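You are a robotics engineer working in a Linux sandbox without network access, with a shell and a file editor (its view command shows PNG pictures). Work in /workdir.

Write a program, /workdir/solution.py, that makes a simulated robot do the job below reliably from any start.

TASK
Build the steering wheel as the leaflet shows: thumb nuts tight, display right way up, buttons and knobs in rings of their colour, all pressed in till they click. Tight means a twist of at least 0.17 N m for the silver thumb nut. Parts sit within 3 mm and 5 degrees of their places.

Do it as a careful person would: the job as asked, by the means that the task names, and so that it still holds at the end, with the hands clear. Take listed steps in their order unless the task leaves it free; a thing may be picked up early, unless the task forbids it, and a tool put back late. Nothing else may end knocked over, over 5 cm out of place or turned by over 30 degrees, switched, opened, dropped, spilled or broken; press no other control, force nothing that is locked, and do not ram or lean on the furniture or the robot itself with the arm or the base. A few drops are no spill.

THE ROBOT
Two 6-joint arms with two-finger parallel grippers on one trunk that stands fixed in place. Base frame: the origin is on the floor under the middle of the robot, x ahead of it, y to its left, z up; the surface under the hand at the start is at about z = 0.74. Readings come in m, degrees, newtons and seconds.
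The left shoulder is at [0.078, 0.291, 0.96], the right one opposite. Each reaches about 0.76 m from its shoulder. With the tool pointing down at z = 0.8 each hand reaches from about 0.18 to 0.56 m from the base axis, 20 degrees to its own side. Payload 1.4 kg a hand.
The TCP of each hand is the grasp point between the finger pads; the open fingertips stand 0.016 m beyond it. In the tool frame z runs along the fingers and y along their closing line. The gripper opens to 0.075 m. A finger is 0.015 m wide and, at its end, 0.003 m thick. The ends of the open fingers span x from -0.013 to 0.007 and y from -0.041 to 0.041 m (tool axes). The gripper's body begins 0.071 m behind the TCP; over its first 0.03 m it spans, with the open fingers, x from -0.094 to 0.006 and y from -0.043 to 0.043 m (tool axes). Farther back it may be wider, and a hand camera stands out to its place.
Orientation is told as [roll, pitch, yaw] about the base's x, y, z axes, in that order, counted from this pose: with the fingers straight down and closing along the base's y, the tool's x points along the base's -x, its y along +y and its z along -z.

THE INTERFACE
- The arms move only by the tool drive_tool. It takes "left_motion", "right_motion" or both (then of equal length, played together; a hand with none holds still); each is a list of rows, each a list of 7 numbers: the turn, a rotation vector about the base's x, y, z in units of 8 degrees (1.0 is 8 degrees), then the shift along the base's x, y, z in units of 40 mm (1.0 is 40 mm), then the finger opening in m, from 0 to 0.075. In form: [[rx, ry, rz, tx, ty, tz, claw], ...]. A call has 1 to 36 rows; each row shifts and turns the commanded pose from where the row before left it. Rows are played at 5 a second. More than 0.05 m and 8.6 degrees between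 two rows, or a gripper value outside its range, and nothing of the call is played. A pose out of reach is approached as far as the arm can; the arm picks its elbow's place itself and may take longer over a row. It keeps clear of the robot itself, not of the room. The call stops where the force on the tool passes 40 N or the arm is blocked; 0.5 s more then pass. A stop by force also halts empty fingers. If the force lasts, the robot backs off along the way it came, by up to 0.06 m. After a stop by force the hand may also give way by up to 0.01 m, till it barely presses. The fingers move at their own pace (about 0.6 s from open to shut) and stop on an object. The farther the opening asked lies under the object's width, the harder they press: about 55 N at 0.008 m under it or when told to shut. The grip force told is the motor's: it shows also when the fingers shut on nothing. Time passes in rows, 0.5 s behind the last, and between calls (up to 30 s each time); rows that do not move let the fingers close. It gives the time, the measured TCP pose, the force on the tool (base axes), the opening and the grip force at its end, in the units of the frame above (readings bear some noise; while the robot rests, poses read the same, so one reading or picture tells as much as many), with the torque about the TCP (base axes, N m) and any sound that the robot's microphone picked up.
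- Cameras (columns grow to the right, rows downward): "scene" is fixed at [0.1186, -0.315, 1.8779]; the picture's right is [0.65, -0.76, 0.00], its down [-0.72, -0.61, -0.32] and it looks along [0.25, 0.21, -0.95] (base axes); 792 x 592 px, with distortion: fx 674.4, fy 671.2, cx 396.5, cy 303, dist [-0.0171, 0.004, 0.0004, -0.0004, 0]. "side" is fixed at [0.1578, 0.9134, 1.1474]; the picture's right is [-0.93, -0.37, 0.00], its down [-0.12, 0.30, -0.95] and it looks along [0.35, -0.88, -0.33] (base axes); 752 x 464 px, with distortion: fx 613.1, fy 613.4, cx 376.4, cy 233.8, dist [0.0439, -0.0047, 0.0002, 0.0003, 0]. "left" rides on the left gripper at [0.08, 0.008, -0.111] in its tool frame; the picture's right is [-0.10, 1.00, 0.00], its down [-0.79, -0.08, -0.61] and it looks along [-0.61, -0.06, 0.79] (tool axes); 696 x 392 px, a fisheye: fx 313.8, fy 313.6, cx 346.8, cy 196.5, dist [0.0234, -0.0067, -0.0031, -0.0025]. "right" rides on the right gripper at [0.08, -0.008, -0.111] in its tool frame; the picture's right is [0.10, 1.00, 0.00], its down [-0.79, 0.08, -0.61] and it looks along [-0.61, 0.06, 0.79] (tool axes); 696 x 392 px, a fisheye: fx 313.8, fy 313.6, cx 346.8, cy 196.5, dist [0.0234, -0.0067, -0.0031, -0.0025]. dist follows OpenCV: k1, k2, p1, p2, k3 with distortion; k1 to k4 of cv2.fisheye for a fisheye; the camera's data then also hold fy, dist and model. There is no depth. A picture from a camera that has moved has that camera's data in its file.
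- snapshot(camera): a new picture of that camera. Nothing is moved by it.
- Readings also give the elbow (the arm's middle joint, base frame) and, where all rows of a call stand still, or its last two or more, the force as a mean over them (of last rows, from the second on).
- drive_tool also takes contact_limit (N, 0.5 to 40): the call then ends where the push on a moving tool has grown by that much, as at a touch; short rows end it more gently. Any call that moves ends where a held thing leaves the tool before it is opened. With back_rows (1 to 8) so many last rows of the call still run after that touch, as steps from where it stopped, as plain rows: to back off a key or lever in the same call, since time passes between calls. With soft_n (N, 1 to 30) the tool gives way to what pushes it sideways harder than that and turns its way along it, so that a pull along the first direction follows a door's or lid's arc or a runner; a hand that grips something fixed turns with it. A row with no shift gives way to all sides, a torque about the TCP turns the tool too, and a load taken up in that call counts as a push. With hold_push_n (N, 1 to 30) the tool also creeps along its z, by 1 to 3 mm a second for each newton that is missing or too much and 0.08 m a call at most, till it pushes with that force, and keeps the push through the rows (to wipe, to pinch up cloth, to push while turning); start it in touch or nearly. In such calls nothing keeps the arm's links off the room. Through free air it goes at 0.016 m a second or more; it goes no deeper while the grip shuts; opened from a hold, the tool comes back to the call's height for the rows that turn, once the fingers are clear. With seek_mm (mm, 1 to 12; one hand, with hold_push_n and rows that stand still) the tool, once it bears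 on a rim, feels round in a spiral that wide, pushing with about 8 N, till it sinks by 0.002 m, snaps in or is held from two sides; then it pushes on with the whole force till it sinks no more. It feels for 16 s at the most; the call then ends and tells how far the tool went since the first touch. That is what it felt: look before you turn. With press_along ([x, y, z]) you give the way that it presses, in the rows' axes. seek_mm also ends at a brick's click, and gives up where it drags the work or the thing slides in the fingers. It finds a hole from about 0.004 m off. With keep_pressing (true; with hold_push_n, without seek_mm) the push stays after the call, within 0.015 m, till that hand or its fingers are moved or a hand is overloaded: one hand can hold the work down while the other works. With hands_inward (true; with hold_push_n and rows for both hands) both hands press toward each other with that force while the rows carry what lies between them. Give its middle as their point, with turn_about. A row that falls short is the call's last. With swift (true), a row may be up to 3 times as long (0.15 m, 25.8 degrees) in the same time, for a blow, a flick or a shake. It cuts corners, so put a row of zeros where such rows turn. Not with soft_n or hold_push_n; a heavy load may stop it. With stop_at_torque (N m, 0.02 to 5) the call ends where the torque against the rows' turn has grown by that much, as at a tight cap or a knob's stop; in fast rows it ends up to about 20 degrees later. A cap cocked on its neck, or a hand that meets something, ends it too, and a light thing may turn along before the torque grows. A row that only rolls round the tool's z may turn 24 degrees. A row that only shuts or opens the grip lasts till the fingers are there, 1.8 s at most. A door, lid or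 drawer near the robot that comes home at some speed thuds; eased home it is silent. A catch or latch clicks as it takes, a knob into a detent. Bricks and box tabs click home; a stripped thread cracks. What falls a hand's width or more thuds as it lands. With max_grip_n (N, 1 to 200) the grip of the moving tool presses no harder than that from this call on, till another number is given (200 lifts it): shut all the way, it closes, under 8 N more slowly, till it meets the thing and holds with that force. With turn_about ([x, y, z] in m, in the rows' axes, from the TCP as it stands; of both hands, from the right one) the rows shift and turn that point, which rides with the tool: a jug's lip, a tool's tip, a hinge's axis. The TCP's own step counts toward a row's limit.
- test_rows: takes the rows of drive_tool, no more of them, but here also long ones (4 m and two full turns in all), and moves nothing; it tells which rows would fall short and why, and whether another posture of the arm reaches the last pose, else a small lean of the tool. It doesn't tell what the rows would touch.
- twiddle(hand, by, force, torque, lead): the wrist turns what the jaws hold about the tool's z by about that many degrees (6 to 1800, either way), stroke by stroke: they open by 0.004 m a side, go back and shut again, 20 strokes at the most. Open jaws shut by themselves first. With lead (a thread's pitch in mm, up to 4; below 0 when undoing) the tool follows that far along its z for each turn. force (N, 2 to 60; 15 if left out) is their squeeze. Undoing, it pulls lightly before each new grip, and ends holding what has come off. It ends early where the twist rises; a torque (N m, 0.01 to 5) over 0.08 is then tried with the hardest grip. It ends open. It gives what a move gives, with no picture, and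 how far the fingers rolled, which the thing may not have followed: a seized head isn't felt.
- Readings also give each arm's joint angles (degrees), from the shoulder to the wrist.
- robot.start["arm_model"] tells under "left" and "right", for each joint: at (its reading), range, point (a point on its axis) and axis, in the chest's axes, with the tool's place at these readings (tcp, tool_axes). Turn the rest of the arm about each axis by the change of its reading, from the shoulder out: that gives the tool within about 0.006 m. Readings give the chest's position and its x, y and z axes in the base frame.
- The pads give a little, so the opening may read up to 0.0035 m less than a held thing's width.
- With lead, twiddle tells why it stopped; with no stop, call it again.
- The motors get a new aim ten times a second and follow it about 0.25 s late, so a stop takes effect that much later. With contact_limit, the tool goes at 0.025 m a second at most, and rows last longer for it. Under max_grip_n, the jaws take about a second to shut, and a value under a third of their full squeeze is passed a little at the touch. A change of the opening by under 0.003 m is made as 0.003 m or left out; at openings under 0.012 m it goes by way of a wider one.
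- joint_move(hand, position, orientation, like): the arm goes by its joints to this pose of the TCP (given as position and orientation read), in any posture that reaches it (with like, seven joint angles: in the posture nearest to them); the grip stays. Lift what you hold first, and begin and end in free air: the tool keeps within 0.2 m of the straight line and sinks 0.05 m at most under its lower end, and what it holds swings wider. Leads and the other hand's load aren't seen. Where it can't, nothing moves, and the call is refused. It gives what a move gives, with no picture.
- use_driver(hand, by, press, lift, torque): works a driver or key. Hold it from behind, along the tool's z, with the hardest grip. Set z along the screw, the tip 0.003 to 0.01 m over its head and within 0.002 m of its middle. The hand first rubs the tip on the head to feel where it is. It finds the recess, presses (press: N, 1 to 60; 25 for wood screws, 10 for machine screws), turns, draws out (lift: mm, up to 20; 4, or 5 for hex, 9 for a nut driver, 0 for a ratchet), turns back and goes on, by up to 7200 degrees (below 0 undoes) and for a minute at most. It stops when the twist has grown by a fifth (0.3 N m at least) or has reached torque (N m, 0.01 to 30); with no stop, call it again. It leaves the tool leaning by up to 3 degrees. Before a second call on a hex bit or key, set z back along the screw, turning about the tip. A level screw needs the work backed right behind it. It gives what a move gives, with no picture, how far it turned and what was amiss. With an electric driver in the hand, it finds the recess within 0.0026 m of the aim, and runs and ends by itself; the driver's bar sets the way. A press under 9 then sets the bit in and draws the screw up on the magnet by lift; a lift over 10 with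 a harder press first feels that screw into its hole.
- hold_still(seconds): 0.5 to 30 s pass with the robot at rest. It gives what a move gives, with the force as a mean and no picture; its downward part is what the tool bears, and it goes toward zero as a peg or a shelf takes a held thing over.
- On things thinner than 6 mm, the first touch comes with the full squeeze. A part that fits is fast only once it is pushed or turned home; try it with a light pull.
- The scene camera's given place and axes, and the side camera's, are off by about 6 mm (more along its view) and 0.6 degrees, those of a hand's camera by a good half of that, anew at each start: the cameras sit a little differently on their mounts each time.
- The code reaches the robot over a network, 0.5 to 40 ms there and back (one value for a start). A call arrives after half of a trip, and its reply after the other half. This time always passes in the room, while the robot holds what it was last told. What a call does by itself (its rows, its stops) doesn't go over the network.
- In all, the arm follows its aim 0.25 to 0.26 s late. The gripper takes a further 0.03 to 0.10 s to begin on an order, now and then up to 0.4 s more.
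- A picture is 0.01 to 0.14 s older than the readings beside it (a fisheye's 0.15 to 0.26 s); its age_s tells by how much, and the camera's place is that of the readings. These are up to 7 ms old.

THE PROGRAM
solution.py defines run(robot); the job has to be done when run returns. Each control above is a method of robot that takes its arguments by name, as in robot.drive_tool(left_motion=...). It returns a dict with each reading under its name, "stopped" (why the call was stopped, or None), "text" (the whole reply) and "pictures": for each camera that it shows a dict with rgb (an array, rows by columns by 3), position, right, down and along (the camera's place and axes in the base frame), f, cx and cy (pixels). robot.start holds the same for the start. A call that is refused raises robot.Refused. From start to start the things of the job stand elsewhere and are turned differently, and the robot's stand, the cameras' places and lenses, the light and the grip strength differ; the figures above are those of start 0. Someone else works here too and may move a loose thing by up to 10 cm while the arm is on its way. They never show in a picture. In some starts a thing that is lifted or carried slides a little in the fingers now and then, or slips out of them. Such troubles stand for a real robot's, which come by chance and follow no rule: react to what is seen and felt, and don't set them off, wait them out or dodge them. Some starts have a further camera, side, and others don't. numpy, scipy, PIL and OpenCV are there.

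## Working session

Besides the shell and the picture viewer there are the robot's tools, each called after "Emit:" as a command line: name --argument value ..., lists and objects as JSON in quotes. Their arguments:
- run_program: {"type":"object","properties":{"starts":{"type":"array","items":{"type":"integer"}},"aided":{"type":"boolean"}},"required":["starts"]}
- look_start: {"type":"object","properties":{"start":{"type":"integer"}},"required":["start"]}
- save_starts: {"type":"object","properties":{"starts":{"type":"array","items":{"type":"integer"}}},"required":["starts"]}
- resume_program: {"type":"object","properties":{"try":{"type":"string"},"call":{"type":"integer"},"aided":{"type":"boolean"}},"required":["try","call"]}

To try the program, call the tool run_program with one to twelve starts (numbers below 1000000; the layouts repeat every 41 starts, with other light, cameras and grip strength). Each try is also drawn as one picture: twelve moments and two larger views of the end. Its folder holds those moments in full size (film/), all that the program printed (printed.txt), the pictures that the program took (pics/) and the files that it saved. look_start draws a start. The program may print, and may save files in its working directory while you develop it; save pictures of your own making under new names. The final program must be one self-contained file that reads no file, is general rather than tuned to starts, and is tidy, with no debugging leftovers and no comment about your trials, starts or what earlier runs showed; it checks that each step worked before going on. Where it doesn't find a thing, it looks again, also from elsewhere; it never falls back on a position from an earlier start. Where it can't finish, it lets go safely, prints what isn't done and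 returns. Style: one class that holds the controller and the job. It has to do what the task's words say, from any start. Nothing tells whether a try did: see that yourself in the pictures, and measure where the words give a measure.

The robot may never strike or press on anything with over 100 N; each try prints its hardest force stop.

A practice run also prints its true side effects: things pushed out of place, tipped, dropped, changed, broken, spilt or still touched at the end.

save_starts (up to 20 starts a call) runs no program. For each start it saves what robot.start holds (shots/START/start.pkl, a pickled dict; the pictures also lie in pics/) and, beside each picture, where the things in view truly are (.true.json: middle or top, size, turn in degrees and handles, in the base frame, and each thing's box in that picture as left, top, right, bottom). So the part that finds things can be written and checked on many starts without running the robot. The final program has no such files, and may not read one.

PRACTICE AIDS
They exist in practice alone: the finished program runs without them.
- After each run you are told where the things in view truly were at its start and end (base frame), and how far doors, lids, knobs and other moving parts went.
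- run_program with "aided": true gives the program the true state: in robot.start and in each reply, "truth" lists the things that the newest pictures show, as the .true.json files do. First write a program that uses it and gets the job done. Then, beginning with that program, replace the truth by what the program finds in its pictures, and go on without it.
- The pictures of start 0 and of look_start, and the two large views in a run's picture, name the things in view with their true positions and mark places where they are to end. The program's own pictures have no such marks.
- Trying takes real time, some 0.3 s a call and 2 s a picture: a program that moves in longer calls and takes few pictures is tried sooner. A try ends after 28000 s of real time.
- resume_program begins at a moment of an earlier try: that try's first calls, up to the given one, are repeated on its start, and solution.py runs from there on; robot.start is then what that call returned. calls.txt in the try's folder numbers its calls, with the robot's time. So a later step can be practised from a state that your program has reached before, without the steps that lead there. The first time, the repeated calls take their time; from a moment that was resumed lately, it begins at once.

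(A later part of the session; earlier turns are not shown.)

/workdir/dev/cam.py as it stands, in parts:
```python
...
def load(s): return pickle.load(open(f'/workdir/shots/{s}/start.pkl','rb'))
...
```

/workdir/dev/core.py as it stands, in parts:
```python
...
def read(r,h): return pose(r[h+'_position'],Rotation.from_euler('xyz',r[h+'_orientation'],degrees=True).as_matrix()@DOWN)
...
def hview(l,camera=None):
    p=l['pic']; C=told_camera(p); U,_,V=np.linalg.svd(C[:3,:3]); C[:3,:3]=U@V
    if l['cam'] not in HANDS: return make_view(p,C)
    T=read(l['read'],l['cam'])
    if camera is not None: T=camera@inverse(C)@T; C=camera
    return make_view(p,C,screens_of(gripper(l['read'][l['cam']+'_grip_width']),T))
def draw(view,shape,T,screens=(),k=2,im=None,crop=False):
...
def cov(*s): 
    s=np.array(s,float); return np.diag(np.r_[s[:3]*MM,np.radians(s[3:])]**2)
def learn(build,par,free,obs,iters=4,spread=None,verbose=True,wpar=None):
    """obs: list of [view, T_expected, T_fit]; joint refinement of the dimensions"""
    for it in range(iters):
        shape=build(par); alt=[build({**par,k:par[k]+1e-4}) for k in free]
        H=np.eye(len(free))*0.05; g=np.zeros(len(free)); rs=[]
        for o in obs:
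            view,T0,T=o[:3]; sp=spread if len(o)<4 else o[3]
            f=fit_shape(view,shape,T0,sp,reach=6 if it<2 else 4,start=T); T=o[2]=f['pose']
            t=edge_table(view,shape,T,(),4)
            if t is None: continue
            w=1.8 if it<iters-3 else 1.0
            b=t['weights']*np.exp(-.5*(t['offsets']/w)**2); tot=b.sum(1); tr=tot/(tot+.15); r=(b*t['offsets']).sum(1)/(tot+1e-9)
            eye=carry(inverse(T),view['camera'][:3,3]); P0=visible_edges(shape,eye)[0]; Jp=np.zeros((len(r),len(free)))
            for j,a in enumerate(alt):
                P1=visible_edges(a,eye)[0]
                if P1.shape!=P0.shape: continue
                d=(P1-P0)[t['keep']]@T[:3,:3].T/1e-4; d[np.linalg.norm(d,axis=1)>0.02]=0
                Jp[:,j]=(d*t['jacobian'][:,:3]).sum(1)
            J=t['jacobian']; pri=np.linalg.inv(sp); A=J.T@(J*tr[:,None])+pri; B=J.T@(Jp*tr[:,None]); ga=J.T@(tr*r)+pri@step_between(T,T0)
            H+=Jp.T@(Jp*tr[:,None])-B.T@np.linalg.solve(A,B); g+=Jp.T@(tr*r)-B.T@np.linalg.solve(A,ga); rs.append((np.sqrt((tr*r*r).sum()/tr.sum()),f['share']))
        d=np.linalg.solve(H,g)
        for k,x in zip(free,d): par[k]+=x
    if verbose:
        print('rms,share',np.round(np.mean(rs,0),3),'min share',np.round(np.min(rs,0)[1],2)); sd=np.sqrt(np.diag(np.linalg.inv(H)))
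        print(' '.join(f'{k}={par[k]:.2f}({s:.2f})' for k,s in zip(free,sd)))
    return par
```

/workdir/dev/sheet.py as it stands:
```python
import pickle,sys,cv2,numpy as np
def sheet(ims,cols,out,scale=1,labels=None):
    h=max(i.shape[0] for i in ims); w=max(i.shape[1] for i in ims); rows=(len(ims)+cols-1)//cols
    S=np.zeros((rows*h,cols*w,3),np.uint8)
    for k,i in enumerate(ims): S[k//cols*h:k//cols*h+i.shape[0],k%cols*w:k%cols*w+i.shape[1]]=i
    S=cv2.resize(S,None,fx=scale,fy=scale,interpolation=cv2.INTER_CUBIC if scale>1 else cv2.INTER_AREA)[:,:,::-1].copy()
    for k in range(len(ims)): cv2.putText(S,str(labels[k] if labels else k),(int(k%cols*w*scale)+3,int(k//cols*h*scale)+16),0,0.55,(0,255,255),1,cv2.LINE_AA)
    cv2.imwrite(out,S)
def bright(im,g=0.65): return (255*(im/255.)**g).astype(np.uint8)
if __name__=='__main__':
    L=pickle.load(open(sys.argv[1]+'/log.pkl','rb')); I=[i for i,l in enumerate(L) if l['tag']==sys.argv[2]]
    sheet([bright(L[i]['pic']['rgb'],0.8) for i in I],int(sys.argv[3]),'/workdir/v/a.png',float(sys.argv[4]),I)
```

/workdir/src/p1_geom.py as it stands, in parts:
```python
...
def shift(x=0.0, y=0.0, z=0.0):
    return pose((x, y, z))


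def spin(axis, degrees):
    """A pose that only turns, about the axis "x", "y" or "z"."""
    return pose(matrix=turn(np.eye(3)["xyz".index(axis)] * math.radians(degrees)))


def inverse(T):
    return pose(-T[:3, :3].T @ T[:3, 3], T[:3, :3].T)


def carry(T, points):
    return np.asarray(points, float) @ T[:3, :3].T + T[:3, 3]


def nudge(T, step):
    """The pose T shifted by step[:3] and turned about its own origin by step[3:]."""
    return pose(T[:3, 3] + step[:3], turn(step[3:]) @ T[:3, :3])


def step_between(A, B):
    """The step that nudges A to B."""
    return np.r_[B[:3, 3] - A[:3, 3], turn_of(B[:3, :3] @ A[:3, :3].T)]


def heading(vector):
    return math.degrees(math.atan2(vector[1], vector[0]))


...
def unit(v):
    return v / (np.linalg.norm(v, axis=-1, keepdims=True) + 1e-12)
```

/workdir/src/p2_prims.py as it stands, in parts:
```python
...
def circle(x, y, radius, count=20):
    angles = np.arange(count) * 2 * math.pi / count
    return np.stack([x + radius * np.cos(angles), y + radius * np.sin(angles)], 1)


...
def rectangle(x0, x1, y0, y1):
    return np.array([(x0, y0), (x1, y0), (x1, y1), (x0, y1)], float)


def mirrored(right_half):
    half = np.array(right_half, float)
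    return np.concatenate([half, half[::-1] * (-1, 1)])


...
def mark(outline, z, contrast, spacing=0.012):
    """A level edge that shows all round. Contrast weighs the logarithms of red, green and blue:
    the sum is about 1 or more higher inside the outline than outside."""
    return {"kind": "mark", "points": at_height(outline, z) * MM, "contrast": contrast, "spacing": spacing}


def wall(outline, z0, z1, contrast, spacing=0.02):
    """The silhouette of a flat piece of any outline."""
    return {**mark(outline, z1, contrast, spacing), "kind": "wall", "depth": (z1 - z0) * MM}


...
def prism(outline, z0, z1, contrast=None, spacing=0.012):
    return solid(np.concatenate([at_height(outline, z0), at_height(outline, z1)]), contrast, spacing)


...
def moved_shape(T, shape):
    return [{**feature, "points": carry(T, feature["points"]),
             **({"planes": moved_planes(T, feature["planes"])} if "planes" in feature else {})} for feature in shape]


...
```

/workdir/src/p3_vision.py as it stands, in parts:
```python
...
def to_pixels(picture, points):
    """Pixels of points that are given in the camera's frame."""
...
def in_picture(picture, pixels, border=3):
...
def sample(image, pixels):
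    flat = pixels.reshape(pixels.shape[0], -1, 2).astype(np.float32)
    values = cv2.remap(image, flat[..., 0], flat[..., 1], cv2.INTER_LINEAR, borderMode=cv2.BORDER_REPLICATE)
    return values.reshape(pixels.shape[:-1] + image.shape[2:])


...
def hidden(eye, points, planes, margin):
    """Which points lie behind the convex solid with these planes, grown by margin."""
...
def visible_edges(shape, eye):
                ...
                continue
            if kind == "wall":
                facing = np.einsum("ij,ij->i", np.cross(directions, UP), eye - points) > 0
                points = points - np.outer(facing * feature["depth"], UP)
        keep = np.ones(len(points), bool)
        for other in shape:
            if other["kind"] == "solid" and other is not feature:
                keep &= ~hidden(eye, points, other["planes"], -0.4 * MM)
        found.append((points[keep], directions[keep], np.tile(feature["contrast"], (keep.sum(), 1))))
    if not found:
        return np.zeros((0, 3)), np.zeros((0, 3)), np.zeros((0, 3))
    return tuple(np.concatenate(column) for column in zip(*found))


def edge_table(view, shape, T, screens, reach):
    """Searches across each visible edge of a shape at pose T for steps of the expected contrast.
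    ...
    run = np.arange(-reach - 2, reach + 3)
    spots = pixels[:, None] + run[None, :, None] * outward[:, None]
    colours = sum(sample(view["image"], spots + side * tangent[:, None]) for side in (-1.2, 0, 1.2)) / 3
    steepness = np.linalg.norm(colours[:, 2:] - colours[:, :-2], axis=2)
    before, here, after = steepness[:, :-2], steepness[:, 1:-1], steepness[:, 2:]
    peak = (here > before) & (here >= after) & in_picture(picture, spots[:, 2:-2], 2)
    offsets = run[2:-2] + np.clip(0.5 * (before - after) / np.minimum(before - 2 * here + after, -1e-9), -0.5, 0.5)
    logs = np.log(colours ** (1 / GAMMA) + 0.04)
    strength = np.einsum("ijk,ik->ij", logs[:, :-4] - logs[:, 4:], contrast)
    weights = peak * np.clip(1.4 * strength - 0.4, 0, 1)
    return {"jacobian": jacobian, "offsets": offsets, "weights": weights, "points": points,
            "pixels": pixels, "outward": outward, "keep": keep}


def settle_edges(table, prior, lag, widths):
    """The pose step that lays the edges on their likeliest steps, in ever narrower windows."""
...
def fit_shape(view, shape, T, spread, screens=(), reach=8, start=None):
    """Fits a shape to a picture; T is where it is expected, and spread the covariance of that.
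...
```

```bash
cd /workdir/dev; cat > lw.py <<'E'
from core import *
L=pickle.load(open('../runs/007_start0/log.pkl','rb')); L6=pickle.load(open('../runs/006_start0/log.pkl','rb'))
OUT=np.array([(40,-62),(76,-62.5),(90,-64.5),(102,-67.3),(112,-68),(121,-64),(128,-57),(131,-46),(131,-10),(130.5,28),(128,52),(123,67),(113,80),(99,87.5),(80,89.7),(40,90)],float)
SLOT=np.array([(81,12),(81.5,-35),(84,-40.5),(88,-42.5),(96,-42.5),(100,-40),(102.5,-35),(102.5,12),(100,17),(96,19),(88,19),(84,17)],float)
def normals(P):
    t=np.roll(P,-1,0)-np.roll(P,1,0); return unit(np.stack([t[:,1],-t[:,0]],1))
NO=normals(mirrored(OUT))[:len(OUT)]; NS=normals(SLOT)
par=dict(rx=99.5,ry=62,yx=65.7,yy=72.5,wx=63,wy=36,kx=54.6,ky=-37,bo=11.5,bi=7,ko=14.7,ki=11.3,th=4)
par.update({f'o{i}':0 for i in range(len(OUT))}); par.update({f's{i}':0 for i in range(len(SLOT))})
DARK=np.array([-.7,-.7,-.7])
CT=dict(red=(2,0,0),yellow=(.9,.9,0),white=(.5,.5,.5),orange=(1.4,0,0),blue=(0,0,2),green=(0,2,0),purple=(1,0,1.5),gold=(.9,.9,0))
def outl(p): return OUT+NO*np.array([p[f'o{i}'] for i in range(len(OUT))])[:,None], SLOT+NS*np.array([p[f's{i}'] for i in range(len(SLOT))])[:,None]
def build(p):
    o,s=outl(p)
    S=[wall(mirrored(o),-p['th'],0,DARK),mark(s,0,-DARK),mark((s*[-1,1])[::-1],0,-DARK)]
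    for n,x,y,ro,ri in [('red',-p['rx'],p['ry'],'bo','bi'),('green',p['rx'],p['ry'],'bo','bi'),('yellow',-p['yx'],p['yy'],'bo','bi'),('orange',p['yx'],p['yy'],'bo','bi'),('white',-p['wx'],p['wy'],'bo','bi'),('blue',p['wx'],p['wy'],'bo','bi'),('purple',-p['kx'],p['ky'],'ko','ki'),('gold',p['kx'],p['ky'],'ko','ki')]:
        S.append(mark(circle(x,y,p[ro],40),0,np.array(CT[n]))); S.append(mark(circle(x,y,p[ri],40),0,-np.array(CT[n])))
    return S
T0=shift(.522,.268,.766)@spin('z',-104)@shift(0,-0.011,0)
sp=cov(8,8,4,2,2,3)
if __name__=='__main__':
  obs=[]
  for l in L[:10]+[L[17],L[19]]+L6[7:12]:
    v=hview(l); f=fit_shape(v,build(par),T0,sp,reach=16); print(round(f['share'],2),f['count'],(step_between(T0,f['pose'])*[1e3,1e3,1e3,57.3,57.3,57.3]).round(1))
    if f['share']>.4: obs.append([v,T0,f['pose']])
  learn(build,par,[k for k in par if k!='rx'],obs,6,sp)
  o,s=outl(par); print(o.round(1).tolist(),s.round(1).tolist())
  sheet([draw(o[0],build(par),o[2],k=1) for o in obs[:6]],3,'../v/a.png',.9)
  pickle.dump((par,[o[2] for o in obs]),open('wheel.pkl','wb'))
E
time python3 lw.py
```

```text
0.81 506 [-1.9 -2.4 -0.  -0.5  0.6 -2.2]
0.84 470 [-1.6 -4.1  0.8 -0.5  0.4 -2.2]
0.8 705 [-2.7 -0.9  1.1 -0.5  0.2 -2. ]
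0.77 661 [ 1.   0.7 -0.1 -0.6  0.5 -1.8]
0.78 570 [-1.8 -0.4  1.1 -0.2 -0.4 -2.3]
0.87 459 [ 2.8  3.1  0.1 -0.3  0.1 -2. ]
0.76 529 [ 0.4 -1.1  1.6 -0.2  0.2 -2.2]
0.84 389 [-0.5 -0.2  0.9 -0.3  0.6 -2.3]
0.83 475 [ 1.9 -2.   1.  -0.4 -0.2 -1.7]
0.65 469 [ 0.5 -2.2  0.4  0.5 -0.4 -2.1]
0.83 417 [ 3.7 -3.3 -2.7 -0.5  0.9 -2. ]
0.78 326 [ 9.1 -1.5  0.8  0.   0.  -2. ]
0.36 337 [-10.2   0.7   1.1   4.1  -1.    5.6]
0.35 242 [-9.1  5.9 -3.8  3.5 -1.4  6.6]
0.32 397 [-3.9 -1.4 -0.5  2.6  1.8  8.2]
0.28 299 [ 2.6 12.4 -2.4  6.8  0.6  6.6]
0.39 383 [-12.6  -6.4   6.7   1.8  -3.1   3.4]
rms,share [0.304 0.885] min share 0.74
ry=62.35(0.35) yx=66.03(0.05) yy=72.56(0.35) wx=63.00(0.05) wy=36.10(0.35) kx=54.95(0.06) ky=-37.00(0.34) bo=11.39(0.02) bi=7.54(0.03) ko=14.75(0.03) ki=11.06(0.04) th=4.05(0.14) o0=1.27(0.35) o1=1.04(0.37) o2=0.22(0.39) o3=-0.13(0.40) o4=0.99(0.42) o5=1.23(0.39) o6=2.46(0.30) o7=1.52(0.18) o8=2.00(0.13) o9=1.75(0.12) o10=2.07(0.17) o11=0.33(0.26) o12=1.34(0.33) o13=-1.14(0.39) o14=0.20(0.37) o15=0.44(0.36) s0=-0.33(0.13) s1=0.22(0.15) s2=-0.05(0.47) s3=0.78(0.58) s4=0.77(0.80) s5=-1.84(0.45) s6=-2.10(0.18) s7=-2.35(0.15) s8=-2.36(0.40) s9=-1.40(0.40) s10=-1.46(0.42) s11=-0.66(0.57)
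[[40.0, -63.3], [75.9, -63.5], [90.0, -64.7], [102.0, -67.2], [112.2, -69.0], [121.7, -65.0], [130.2, -58.2], [132.5, -46.1], [133.0, -10.0], [132.2, 28.1], [130.0, 52.4], [123.3, 67.2], [113.9, 81.0], [98.7, 86.4], [80.0, 89.9], [40.0, 90.4]] [[81.3, 12.0], [81.3, -35.0], [84.0, -40.5], [87.9, -43.3], [96.2, -43.2], [98.6, -38.8], [100.4, -34.9], [100.1, 11.9], [98.3, 15.4], [95.8, 17.6], [88.2, 17.6], [84.5, 16.5]]
real	0m4.245s
user	0m5.164s
sys	0m0.172s
```

View /workdir/v/a.png

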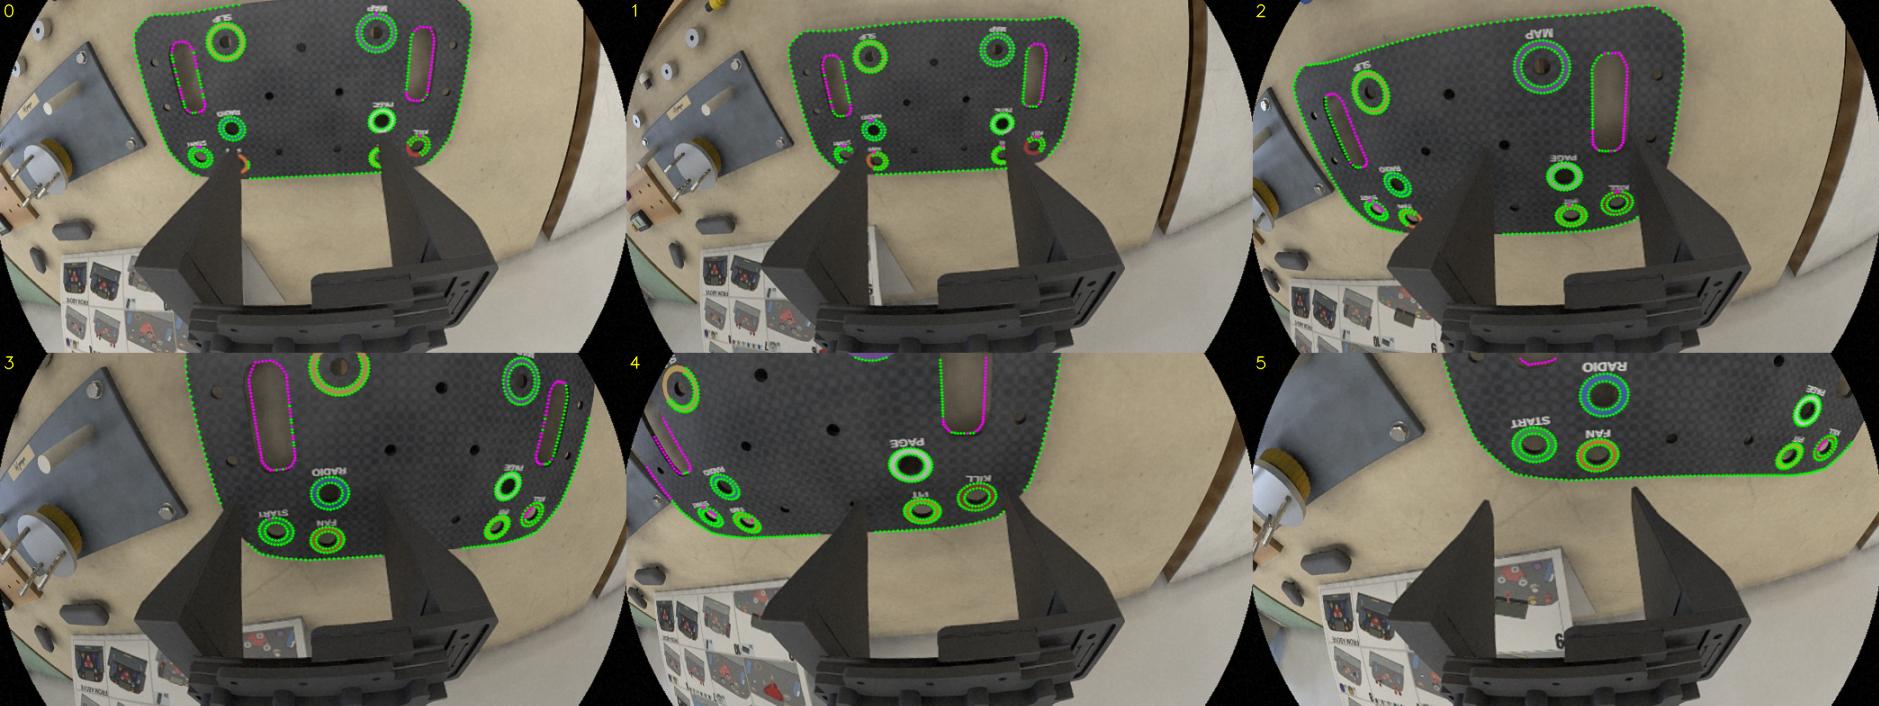

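```bash
cd /workdir/dev; cat > lw2.py <<'E'
from lw import *
import lw
par,Ts=pickle.load(open('wheel.pkl','rb'))
o,s=outl(par); lw.OUT[:]=o*.985+[0,.5]; lw.SLOT[:]=s*.985+[0,.5]
for k in par:
    if k[0] in 'os' and k[1].isdigit(): par[k]=0
par.update(rx=98,ry=62,yx=65,yy=72,wx=62,wy=36,kx=54,ky=-36,sx=27,sy=9,sb=-27,sr=3.4,dx=25,dy=61,dr=3,gx=115,g1=9,g2=-31,gr=3,kr=4.5,br=6)
def b2(p):
    S=build(p); 
    for i in (1,2): S[i]['contrast']=S[i]['contrast']*2.5
    H=[(p['sx'],p['sy'],'sr'),(-p['sx'],p['sy'],'sr'),(0,p['sb'],'sr'),(p['dx'],p['dy'],'dr'),(-p['dx'],p['dy'],'dr')]
    for x,y,r in H: S.append(mark(circle(x,y,p[r],20),0,DARK*3,.006))
    for x in (1,-1):
        for y in('g1','g2'): S.append(mark(circle(x*p['gx'],p[y],p['gr'],20),0,np.array([4,0,-4]),.006))
        S.append(mark(circle(x*p['kx'],p['ky'],p['kr'],20),0,np.array([3,0,-4]),.006))
    return S
obs=[[hview(l),T0,T] for l,T in zip(L[:10]+[L[17],L[19]],Ts)]
learn(b2,par,[k for k in par if k not in('rx','ry','yx','yy','wx','wy','kx','ky','br')],obs,6,sp)
o,s=outl(par); print(o.round(1).tolist(),s.round(1).tolist())
for o in obs: print((step_between(T0,o[2])*[1e3,1e3,1e3,57.3,57.3,57.3]).round(1))
# mean rectified picture
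from cam import proj
acc=[];res=.25
A=np.arange(0,140,res);B=np.arange(95,-75,-res)
for v,_,T in obs[:7]:
  for sg in (1,-1):
    X=np.stack([*np.meshgrid(sg*A,B),np.zeros((len(B),len(A)))],-1)*MM; W=carry(T,X); uv=to_pixels(v['picture'],carry(inverse(v['camera']),W))
    ok=in_picture(v['picture'],uv)
    for pl in v['screens']: ok&=~hidden(v['camera'][:3,3],W.reshape(-1,3),pl,.003).reshape(ok.shape)
    im=sample(v['picture']['rgb'],uv).astype(float); im[~ok]=np.nan; acc.append(im)
m=bright(np.nan_to_num(np.nanmean(acc,0)),.6).copy()
for x in range(0,140,10):
    for y in range(-70,95,10): cv2.circle(m,(int(x/res),int((95-y)/res)),1,(255,0,0),-1)
sheet([m],1,'../v/a.png',1.5)
E
python3 lw2.py 2>&1 | grep -v Warn; cat > lj.py <<'E'
from core import *
L=pickle.load(open('../runs/007_start0/log.pkl','rb')); L6=pickle.load(open('../runs/006_start0/log.pkl','rb'))
par=dict(hw=140,y0=-95,y1=30,bz=6,lw=31,l0=-90,l1=-76,lx=0,dr=37,dz=36,dt=5,hr=25,px=106,py=-62,pr=6,pz=54,sx=27,sy=9,sb=-27,sr=2.5,sz=78,cx=131,c0=-85,c1=20,cr=6,cz=10)
def build(p):
    S=[wall(rectangle(-p['hw'],p['hw'],p['y0'],p['y1']),0,p['bz'],np.array([-2.2,0,1.2])),
       mark(rectangle(p['lx']-p['lw'],p['lx']+p['lw'],p['l0'],p['l1']),p['bz'],np.array([1.6,.4,-.6])),
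       prism(circle(0,0,p['dr'],48),p['dz']-p['dt'],p['dz']),
       mark(circle(0,0,p['dr'],48),p['dz'],np.array([.7,.7,1.2])),
       prism(circle(0,0,p['hr'],24),p['bz'],p['dz']-p['dt'],np.array([1.5,0,-1.5]))]
    for s in (1,-1):
        S.append(prism(circle(s*p['px'],p['py'],p['pr'],20),p['bz'],p['pz'],np.array([1.5,1,0])))
    for x,y in((p['sx'],p['sy']),(-p['sx'],p['sy']),(0,p['sb'])): S.append(prism(circle(x,y,p['sr'],12),p['dz'],p['sz']))
    return S
T0=shift(.492,-.035,.74)@spin('z',-90)
sp=cov(12,12,5,3,3,4)
if __name__=='__main__':
    ims=[]
    for l in [L[i] for i in (17,18,20,27,28,30)]:
        v=hview(l); f=fit_shape(v,build(par),T0,sp,reach=24); print(round(f['share'],2),f['count'],(step_between(T0,f['pose'])*[1e3,1e3,1e3,57.3,57.3,57.3]).round(1))
        ims.append(draw(v,build(par),f['pose'],k=1))
    sheet(ims,3,'../v/b.png',.95)
E
python3 lj.py
```

```text
rms,share [0.343 0.908] min share 0.73
bo=11.23(0.02) bi=7.43(0.03) ko=14.51(0.03) ki=10.87(0.03) th=4.01(0.13) o0=-0.04(0.07) o1=-0.04(0.14) o2=-0.02(0.19) o3=-0.01(0.21) o4=-0.06(0.22) o5=-0.15(0.22) o6=-0.24(0.23) o7=-0.19(0.14) o8=-0.12(0.10) o9=-0.05(0.11) o10=-0.01(0.15) o11=0.02(0.19) o12=0.07(0.18) o13=0.06(0.16) o14=0.08(0.13) o15=0.08(0.08) s0=0.03(0.09) s1=0.16(0.11) s2=0.13(0.27) s3=0.05(0.32) s4=-0.45(0.39) s5=0.04(0.31) s6=0.10(0.14) s7=0.04(0.12) s8=0.40(0.24) s9=0.12(0.17) s10=0.09(0.17) s11=0.34(0.25) sx=26.99(0.05) sy=9.85(0.06) sb=-26.14(0.08) sr=3.37(0.03) dx=25.02(0.07) dy=61.78(0.08) dr=3.25(0.05) gx=115.94(0.07) g1=9.81(0.08) g2=-30.06(0.08) gr=3.44(0.04) kr=4.46(0.04)
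[[39.4, -61.8], [74.8, -62.0], [88.6, -63.2], [100.5, -65.7], [110.5, -67.4], [119.8, -63.4], [128.0, -56.7], [130.3, -44.9], [130.9, -9.3], [130.2, 28.2], [128.1, 52.1], [121.5, 66.7], [112.2, 80.4], [97.2, 85.7], [78.8, 89.1], [39.4, 89.7]] [[80.1, 12.3], [79.9, -34.0], [82.7, -39.4], [86.5, -42.2], [94.6, -41.7], [97.2, -37.7], [99.0, -33.9], [98.7, 12.2], [97.1, 15.9], [94.4, 18.0], [86.9, 17.9], [83.0, 17.0]]
[-3.1 -1.9  2.  -0.5  0.4 -2.1]
[-2.7 -3.7  3.  -0.6  0.3 -2.2]
[-3.5  0.2  2.3 -0.5 -0.  -2. ]
[-0.1  0.2  1.1 -0.7  0.3 -1.8]
[-2.6  1.   2.4 -0.2 -0.4 -2.3]
[ 1.9  2.2  1.1 -0.   0.  -1.8]
[-0.3 -0.6  2.5 -0.4 -0.2 -2.3]
[-0.9  0.3  2.4 -0.3  0.4 -2.3]
[ 0.7 -2.5  3.  -0.5 -0.3 -1.7]
[-0.9 -1.9  0.7  0.5 -0.4 -2.1]
[ 2.2 -4.2 -1.3 -0.5  0.7 -2. ]
[ 7.2 -4.1  2.4 -0.   0.1 -2.1]
0.64 254 [ -5.7 -14.2   3.6   0.2   1.8  -1.7]
0.5 270 [ -1.5 -13.1   3.4   0.   -7.8  -1. ]
0.38 292 [-9.3 -4.6 14.8  2.8 -4.5  2.1]
0.59 312 [ 1.  -3.5  7.9 -0.2 -1.   1.9]
0.63 285 [ 2.7 -7.9  6.9 -0.4 -1.5  1.4]
0.47 284 [ 4.6 -5.9  6.9 -1.7 -9.5 -0.4]
```

View /workdir/v/a.png

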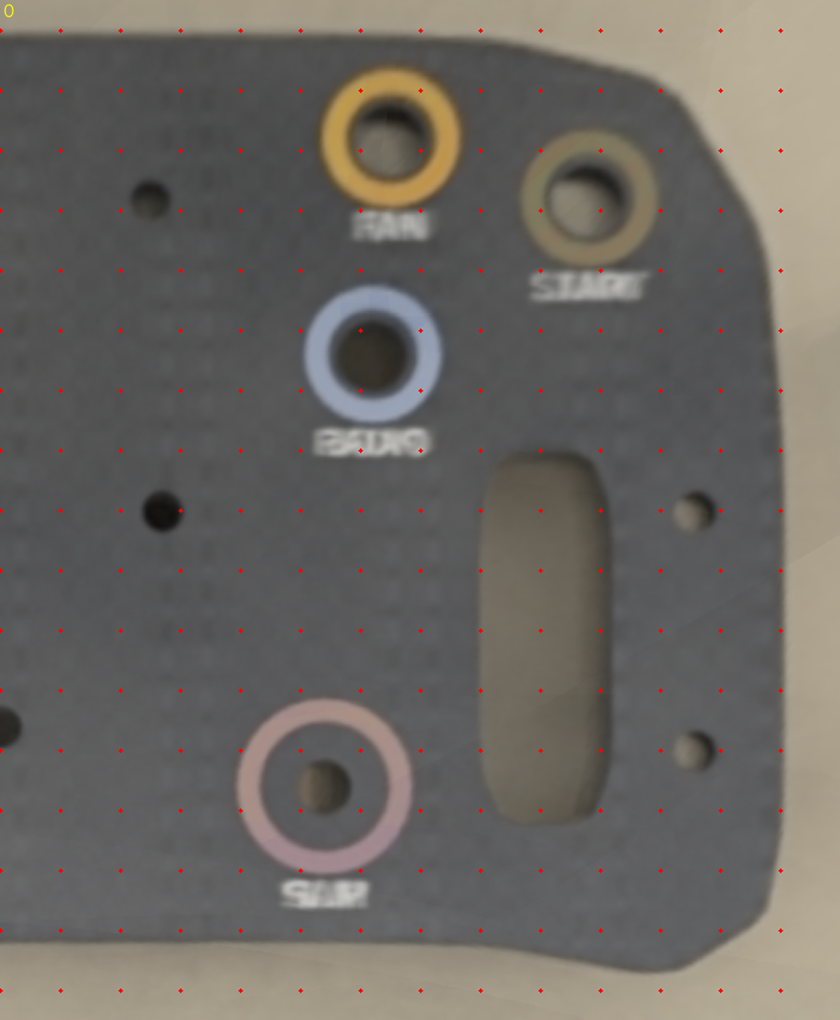

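View /workdir/v/b.png

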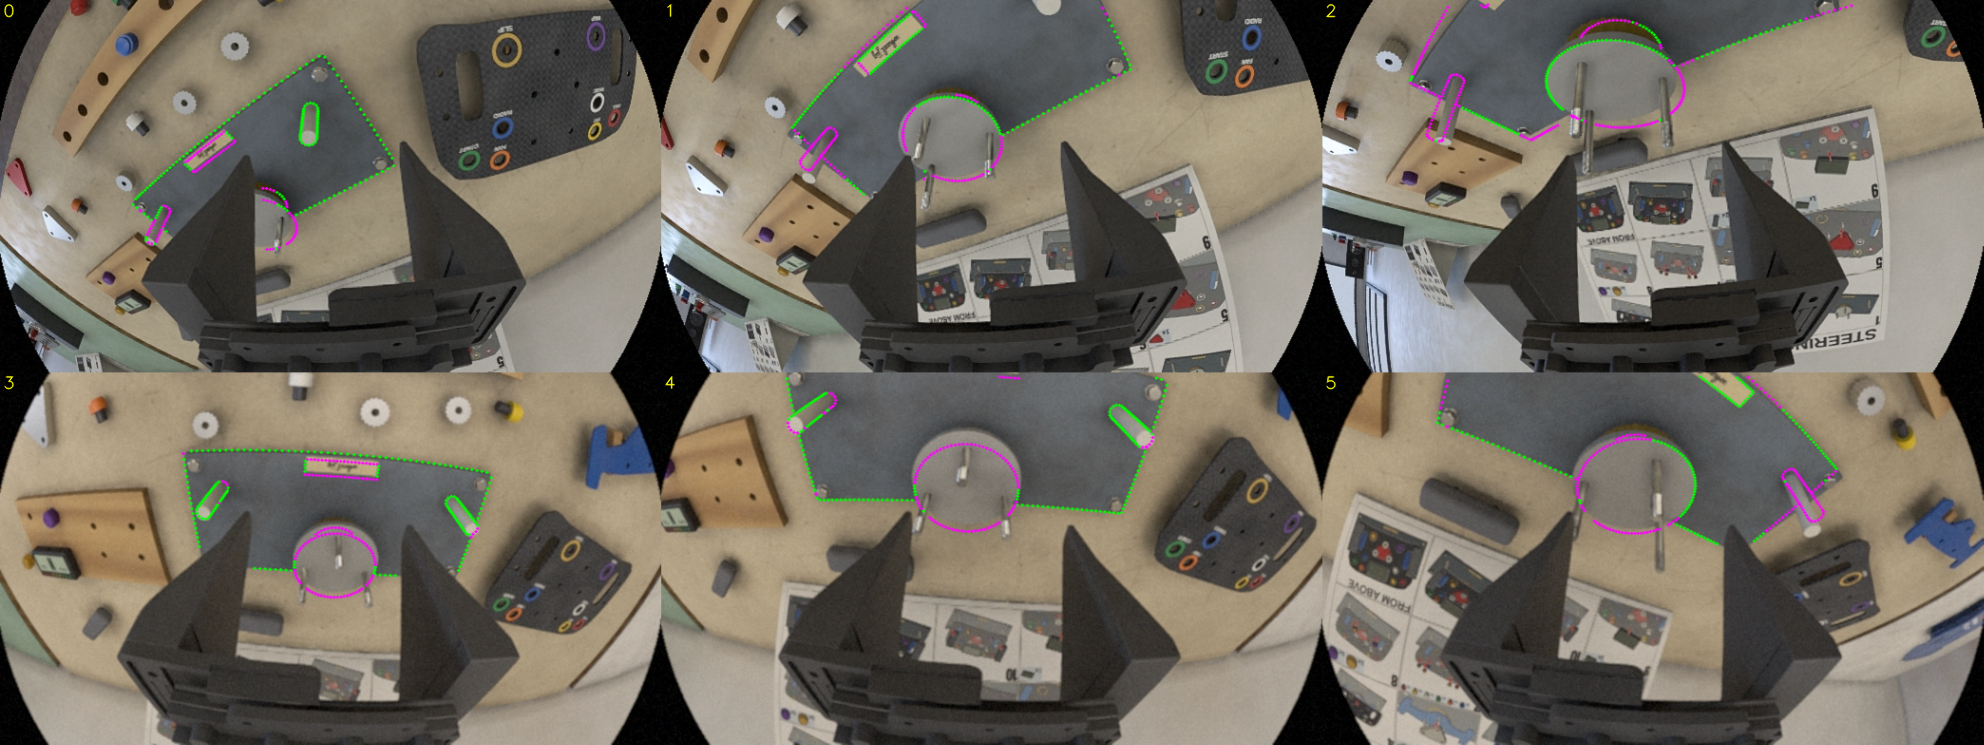

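```bash
cd /workdir/dev; python3 - <<'E'
import re
s=open('core.py').read()
s=s.replace("def learn(build,par,free,obs,iters=4,spread=None,verbose=True,wpar=None):","def learn(build,par,free,obs,iters=4,spread=None,verbose=True,wide=0):")
s=s.replace("""            f=fit_shape(view,shape,T0,sp,reach=6 if it<2 else 4,start=T); T=o[2]=f['pose']
            t=edge_table(view,shape,T,(),4)
            if t is None: continue
            w=1.8 if it<iters-3 else 1.0""","""            w=max(1.0,(wide or 1.8)*(1-it/max(iters-3,1)))
            t=edge_table(view,shape,T,(),int(2.5*w+2))
            if t is None: continue
            T=o[2]=nudge(T,settle_edges(t,np.linalg.inv(sp),step_between(T,T0),[w]*4)[0])
            t=edge_table(view,shape,T,(),int(2.5*w+2))
            if t is None: continue""").replace("f['share']))","tr.mean()/.85))")
open('core.py','w').write(s)
E
cat > lj2.py <<'E'
from lj import *
import lj
T0=shift(.492,-.043,.74)@spin('z',-90)
par.update(l0=-92,l1=-78,py=-60,px=104,pz=58,dz=38,y0=-93,y1=30)
LL=[L[i] for i in (17,18,19,20,27,28,29,30,31,32,33,0,1,21)]+L6[7:18]
obs=[[hview(l),T0,T0] for l in LL]
sp=cov(6,6,3,2,2,3)
free=[k for k in par if k not in 'sx sy sb sr sz cx c0 c1 cr cz dt'.split()]
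for o in obs: o[2]=fit_shape(o[0],build(par)[:1],T0,sp,reach=24)['pose']
learn(build,par,free,obs,14,sp,wide=6)
for o in obs:
    f=fit_shape(o[0],build(par),T0,sp,reach=24); f2=fit_shape(o[0],build(par),T0,sp,reach=4,start=o[2]); print(round(f['share'],2),round(f2['share'],2),(step_between(T0,o[2])*[1e3,1e3,1e3,57.3,57.3,57.3]).round(1))
sheet([draw(obs[i][0],build(par),obs[i][2],k=1) for i in (1,3,7,9,18,24)],3,'../v/b.png',.95)
pickle.dump((par,[o[2] for o in obs]),open('jig.pkl','wb'))
E
python3 lj2.py
```

```text
rms,share [0.342 0.81 ] min share 0.64
hw=143.93(0.39) y0=-88.03(0.26) y1=40.15(0.17) bz=7.57(0.16) lw=31.22(0.11) l0=-85.70(0.25) l1=-71.86(0.21) lx=-0.07(0.08) dr=38.61(0.11) dz=40.30(0.18) hr=27.64(0.12) px=108.72(0.30) py=-54.26(0.17) pr=6.18(0.03) pz=59.49(0.22)
0.84 0.84 [-11.1 -11.3  -4.2  -0.3   0.9  -1.8]
0.79 0.79 [-6.7 -7.4 -4.4 -0.   0.5 -1.8]
0.77 0.77 [-5.4 -7.1 -3.4  0.1  0.2 -1.8]
0.7 0.69 [-3.9 -7.9 -2.2  0.3 -0.2 -2.2]
0.88 0.88 [-3.5  4.8 -0.4 -0.1 -1.5  1.8]
0.82 0.83 [-3.2 -0.3 -0.8 -0.4 -1.9  1.4]
0.86 0.86 [-4.2  0.7  0.1 -0.2 -1.5  1.8]
0.79 0.8 [-0.2  0.   1.6 -0.5 -2.1  0.9]
0.76 0.76 [ 1.5  6.6  2.3  0.3 -2.7  2. ]
0.7 0.7 [-0.8  0.4  4.2 -0.4 -2.1  0.5]
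0.64 0.64 [-14.8  -1.4   2.4  -0.4  -0.3   0.4]
0.71 0.71 [-19.  -14.4  -0.8  -0.6   0.   -2. ]
0.7 0.7 [-18.4 -15.8  -0.9  -0.4  -0.1  -2.1]
0.9 0.9 [ -6.7 -12.6  -3.1  -0.4   0.8  -1.3]
0.92 0.93 [-4.7  3.8 -0.8 -0.2 -1.5  1.9]
0.87 0.87 [-7.   4.3 -0.4 -0.9 -1.6  1.9]
0.82 0.82 [-14.   -0.7   3.   -0.8  -0.1   0.8]
0.91 0.91 [-4.6  6.6  0.6  0.8 -1.2  2.2]
0.79 0.79 [-2.   3.   3.1 -0.3 -2.2  1.3]
0.88 0.88 [-2.2 -0.1  0.8 -0.7 -1.7  1.5]
0.81 0.81 [-1.3  1.4 -0.4 -0.3 -2.2  1.6]
0.87 0.87 [-4.7  4.2  1.4 -0.1 -1.4  1.5]
0.73 0.73 [-4.2  4.7  0.9  0.4 -1.4  1.3]
0.87 0.87 [-2.9  8.7  4.4  0.3 -1.4  2.2]
0.7 0.7 [-3.   4.6  5.6 -0.5 -1.9  0.8]
```

View /workdir/v/b.png

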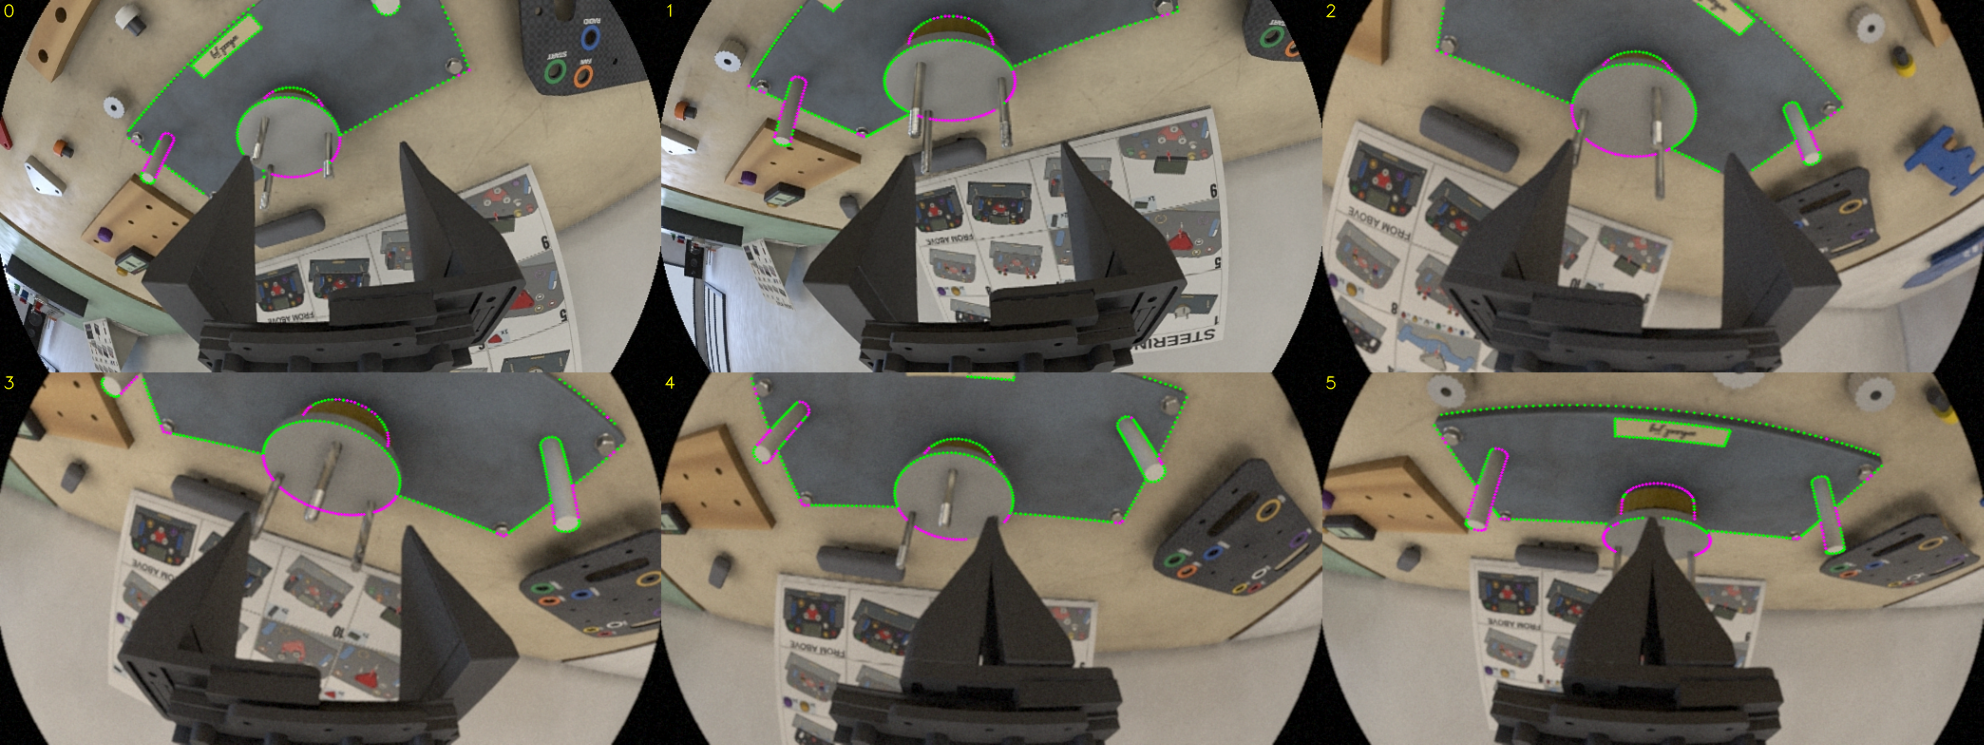

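```bash
cd /workdir; python3 - <<'E'
s=open('src/p3_vision.py').read()
s=s.replace("""np.tile(feature["contrast"], (keep.sum(), 1))))""","""np.broadcast_to(feature["contrast"], (keep.sum(), 2, 3))))""")
s=s.replace("return np.zeros((0, 3)), np.zeros((0, 3)), np.zeros((0, 3))","return np.zeros((0, 3)), np.zeros((0, 3)), np.zeros((0, 2, 3))")
s=s.replace("""np.einsum("ijk,ik->ij", logs[:, :-4] - logs[:, 4:], contrast)""","""np.einsum("ijk,ilk->ijl", logs[:, :-4] - logs[:, 4:], contrast).max(2)""")
open('src/p3_vision.py','w').write(s)
E
cd dev; cat > lj3.py <<'E'
from core import *
import lw
L=lw.L; L6=lw.L6
par,Ts=pickle.load(open('jig.pkl','rb'))
for k in 'hw y0 y1 bz lw l0 l1 dr dz hr px py pr pz'.split(): par[k]*=.98
par.update(sx=27,sy=10,sb=-26,sr=2.8,sz=80,wx=-306,wy=25,wa=-14,wz=26)
W=[]
for n,x,y,ro,ri in [('red',-98,62,11.25,7.4),('green',98,62,11.25,7.4),('yellow',-65,72,11.25,7.4),('orange',65,72,11.25,7.4),('white',-62,36,11.25,7.4),('blue',62,36,11.25,7.4),('purple',-54,-36,14.5,10.9),('gold',54,-36,14.5,10.9)]:
    W+=[mark(circle(x,y,ro,40),0,np.array(lw.CT[n])),mark(circle(x,y,ri,40),0,-np.array(lw.CT[n]))]
W.append(wall(mirrored([[39.4, -61.8], [74.8, -62.0], [88.6, -63.2], [100.5, -65.7], [110.5, -67.4], [119.8, -63.4], [128.0, -56.7], [130.3, -44.9], [130.9, -9.3], [130.2, 28.2], [128.1, 52.1], [121.5, 66.7], [112.2, 80.4], [97.2, 85.7], [78.8, 89.1], [39.4, 89.7]]),-4,0,lw.DARK))
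ANY=np.array([(1.5,1.5,1.5),(-1.5,-1.5,-1.5)]); SIL=np.array([(.8,.8,1.2),(-7,0,7)])
def wheelT(p): return shift(p['wx']*MM,p['wy']*MM,p['wz']*MM)@spin('z',p['wa'])
def jig(p):
    S=[wall(rectangle(-p['hw'],p['hw'],p['y0'],p['y1']),0,p['bz'],np.array([-2.2,0,1.2])),
       mark(rectangle(p['lx']-p['lw'],p['lx']+p['lw'],p['l0'],p['l1']),p['bz'],np.array([1.6,.4,-.6])),
       prism(circle(0,0,p['dr'],48),p['dz']-p['dt'],p['dz'],SIL),
       prism(circle(0,0,p['hr'],24),p['bz'],p['dz']-p['dt'],np.array([1.5,0,-1.5]))]
    for s in (1,-1):
        S.append(prism(circle(s*p['px'],p['py'],p['pr'],20),p['bz'],p['pz'],np.array([(1.5,1,0),(-5,0,6)])))
    for x,y in((p['sx'],p['sy']),(-p['sx'],p['sy']),(0,p['sb'])): S.append(prism(circle(x,y,p['sr'],12),p['dz'],p['sz'],ANY,.006))
    return S
def build(p): return jig(p)+moved_shape(wheelT(p),W)
T0=shift(.487,-.043,.74)@spin('z',-90); sp=cov(15,15,8,3,3,4)
if __name__=='__main__':
  LL=[L[i] for i in (17,18,19,20,27,28,29,30,31,32,33,0,1,21)]+L6[7:18]
  obs=[[hview(l),T0,T] for l,T in zip(LL,Ts)]
  for o in obs: o[2]=fit_shape(o[0],jig(par),T0,sp,reach=8,start=o[2])['pose']
  Tw=pickle.load(open('wheel.pkl','rb'))[1]
  for i,j in((0,10),(2,11),(11,0)):
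    t=fit_shape(obs[i][0],W,Tw[j],sp)['pose']; r=inverse(obs[i][2])@t; print(r[:3,3]*1e3,heading(r[:,0]))
    if i==0: par.update(wx=r[0,3]*1e3,wy=r[1,3]*1e3,wa=heading(r[:,0]))
  free=[k for k in par if k not in 'sx sy sb cx c0 c1 cr cz wz'.split()]
  learn(build,par,free,obs,14,sp,wide=3)
  learn(build,par,free+['sx','sy','sb'],obs,5,sp,wide=1)
  for o in obs: print((step_between(T0,o[2])*[1e3,1e3,1e3,57.3,57.3,57.3]).round(1),end=' ')
  sheet([draw(obs[i][0],build(par),obs[i][2],k=2,im=None)[100:500,400:1000] for i in (1,3,7,9,18,24)],3,'../v/b.png',1)
  pickle.dump((par,[o[2] for o in obs]),open('jig3.pkl','wb'))
E
python3 lj3.py
```

```text
[-317.91651452   24.74579983   26.88768075] -14.248814957185742
[-316.39195556   23.02323062   29.16513902] -14.03556184936606
[-318.79530833   25.45023258   27.85682203] -14.454138092979056
rms,share [0.54  0.858] min share 0.72
hw=139.43(0.09) y0=-84.99(0.07) y1=39.30(0.09) bz=7.26(0.10) lw=30.23(0.07) l0=-82.73(0.07) l1=-69.32(0.07) lx=0.00(0.07) dr=36.88(0.04) dz=39.85(0.10) dt=6.76(0.11) hr=26.40(0.07) px=105.18(0.07) py=-52.30(0.05) pr=5.98(0.02) pz=57.77(0.12) sr=1.31(0.01) sz=78.69(0.13) wx=-316.14(0.11) wy=25.43(0.10) wa=-14.16(0.03)
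rms,share [0.537 0.86 ] min share 0.72
hw=139.70(0.13) y0=-85.18(0.11) y1=39.33(0.09) bz=7.15(0.11) lw=30.29(0.07) l0=-82.87(0.10) l1=-69.43(0.09) lx=-0.01(0.07) dr=36.95(0.05) dz=39.72(0.11) dt=6.69(0.11) hr=26.48(0.08) px=105.43(0.10) py=-52.36(0.07) pr=5.99(0.02) pz=57.76(0.12) sr=1.34(0.01) sz=78.58(0.14) wx=-316.37(0.14) wy=25.38(0.11) wa=-14.17(0.03) sx=27.26(0.03) sy=10.07(0.05) sb=-25.69(0.06)
[-10.   -6.3   2.8  -0.6   0.8  -1.9] [-4.7 -4.4  1.8 -0.2  0.4 -1.8] [-4.2 -5.6  2.3  0.   0.1 -1.9] [-2.5 -4.7  2.5  0.3 -0.2 -2.2] [-3.8  4.1  7.4 -0.1 -1.6  1.9] [-1.9  0.1  5.9 -0.5 -1.9  1.4] [-2.5 -0.8  6.9 -0.3 -1.2  1.7] [ 1.1 -1.9  7.  -0.4 -2.3  0.9] [ 5.1  3.3  7.9  0.4 -2.5  2.1] [-0.2  0.8  8.4 -0.5 -2.4  0.4] [-12.1   1.4   8.   -0.7  -0.1   0.3] [-15.1  -3.8   5.8  -0.7   0.4  -2. ] [-15.1  -5.5   6.6  -0.7   0.3  -2.1] [-7.6 -8.4  3.1 -0.6  0.7 -1.5] [-4.2  3.2  6.5 -0.2 -1.7  1.9] [-6.2  1.2  6.3 -0.6 -1.7  1.9] [-13.2   1.    9.7  -0.9  -0.1   0.8] [-4.2  7.1  8.2  0.8 -1.3  2.2] [-1.5  3.5  8.6 -0.4 -2.3  1.3] [-0.7 -3.2  6.6 -0.6 -1.8  1.5] [ 2.5 -3.6  5.5 -0.3 -2.   1.5] [-3.8  7.   7.5 -0.2 -1.6  1.5] [-1.5  8.1  7.6  0.2 -1.2  1.3] [-4.7  8.1 10.4  0.2 -1.7  2.1] [-4.3  4.1  9.3 -0.5 -2.   0.8] 
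```

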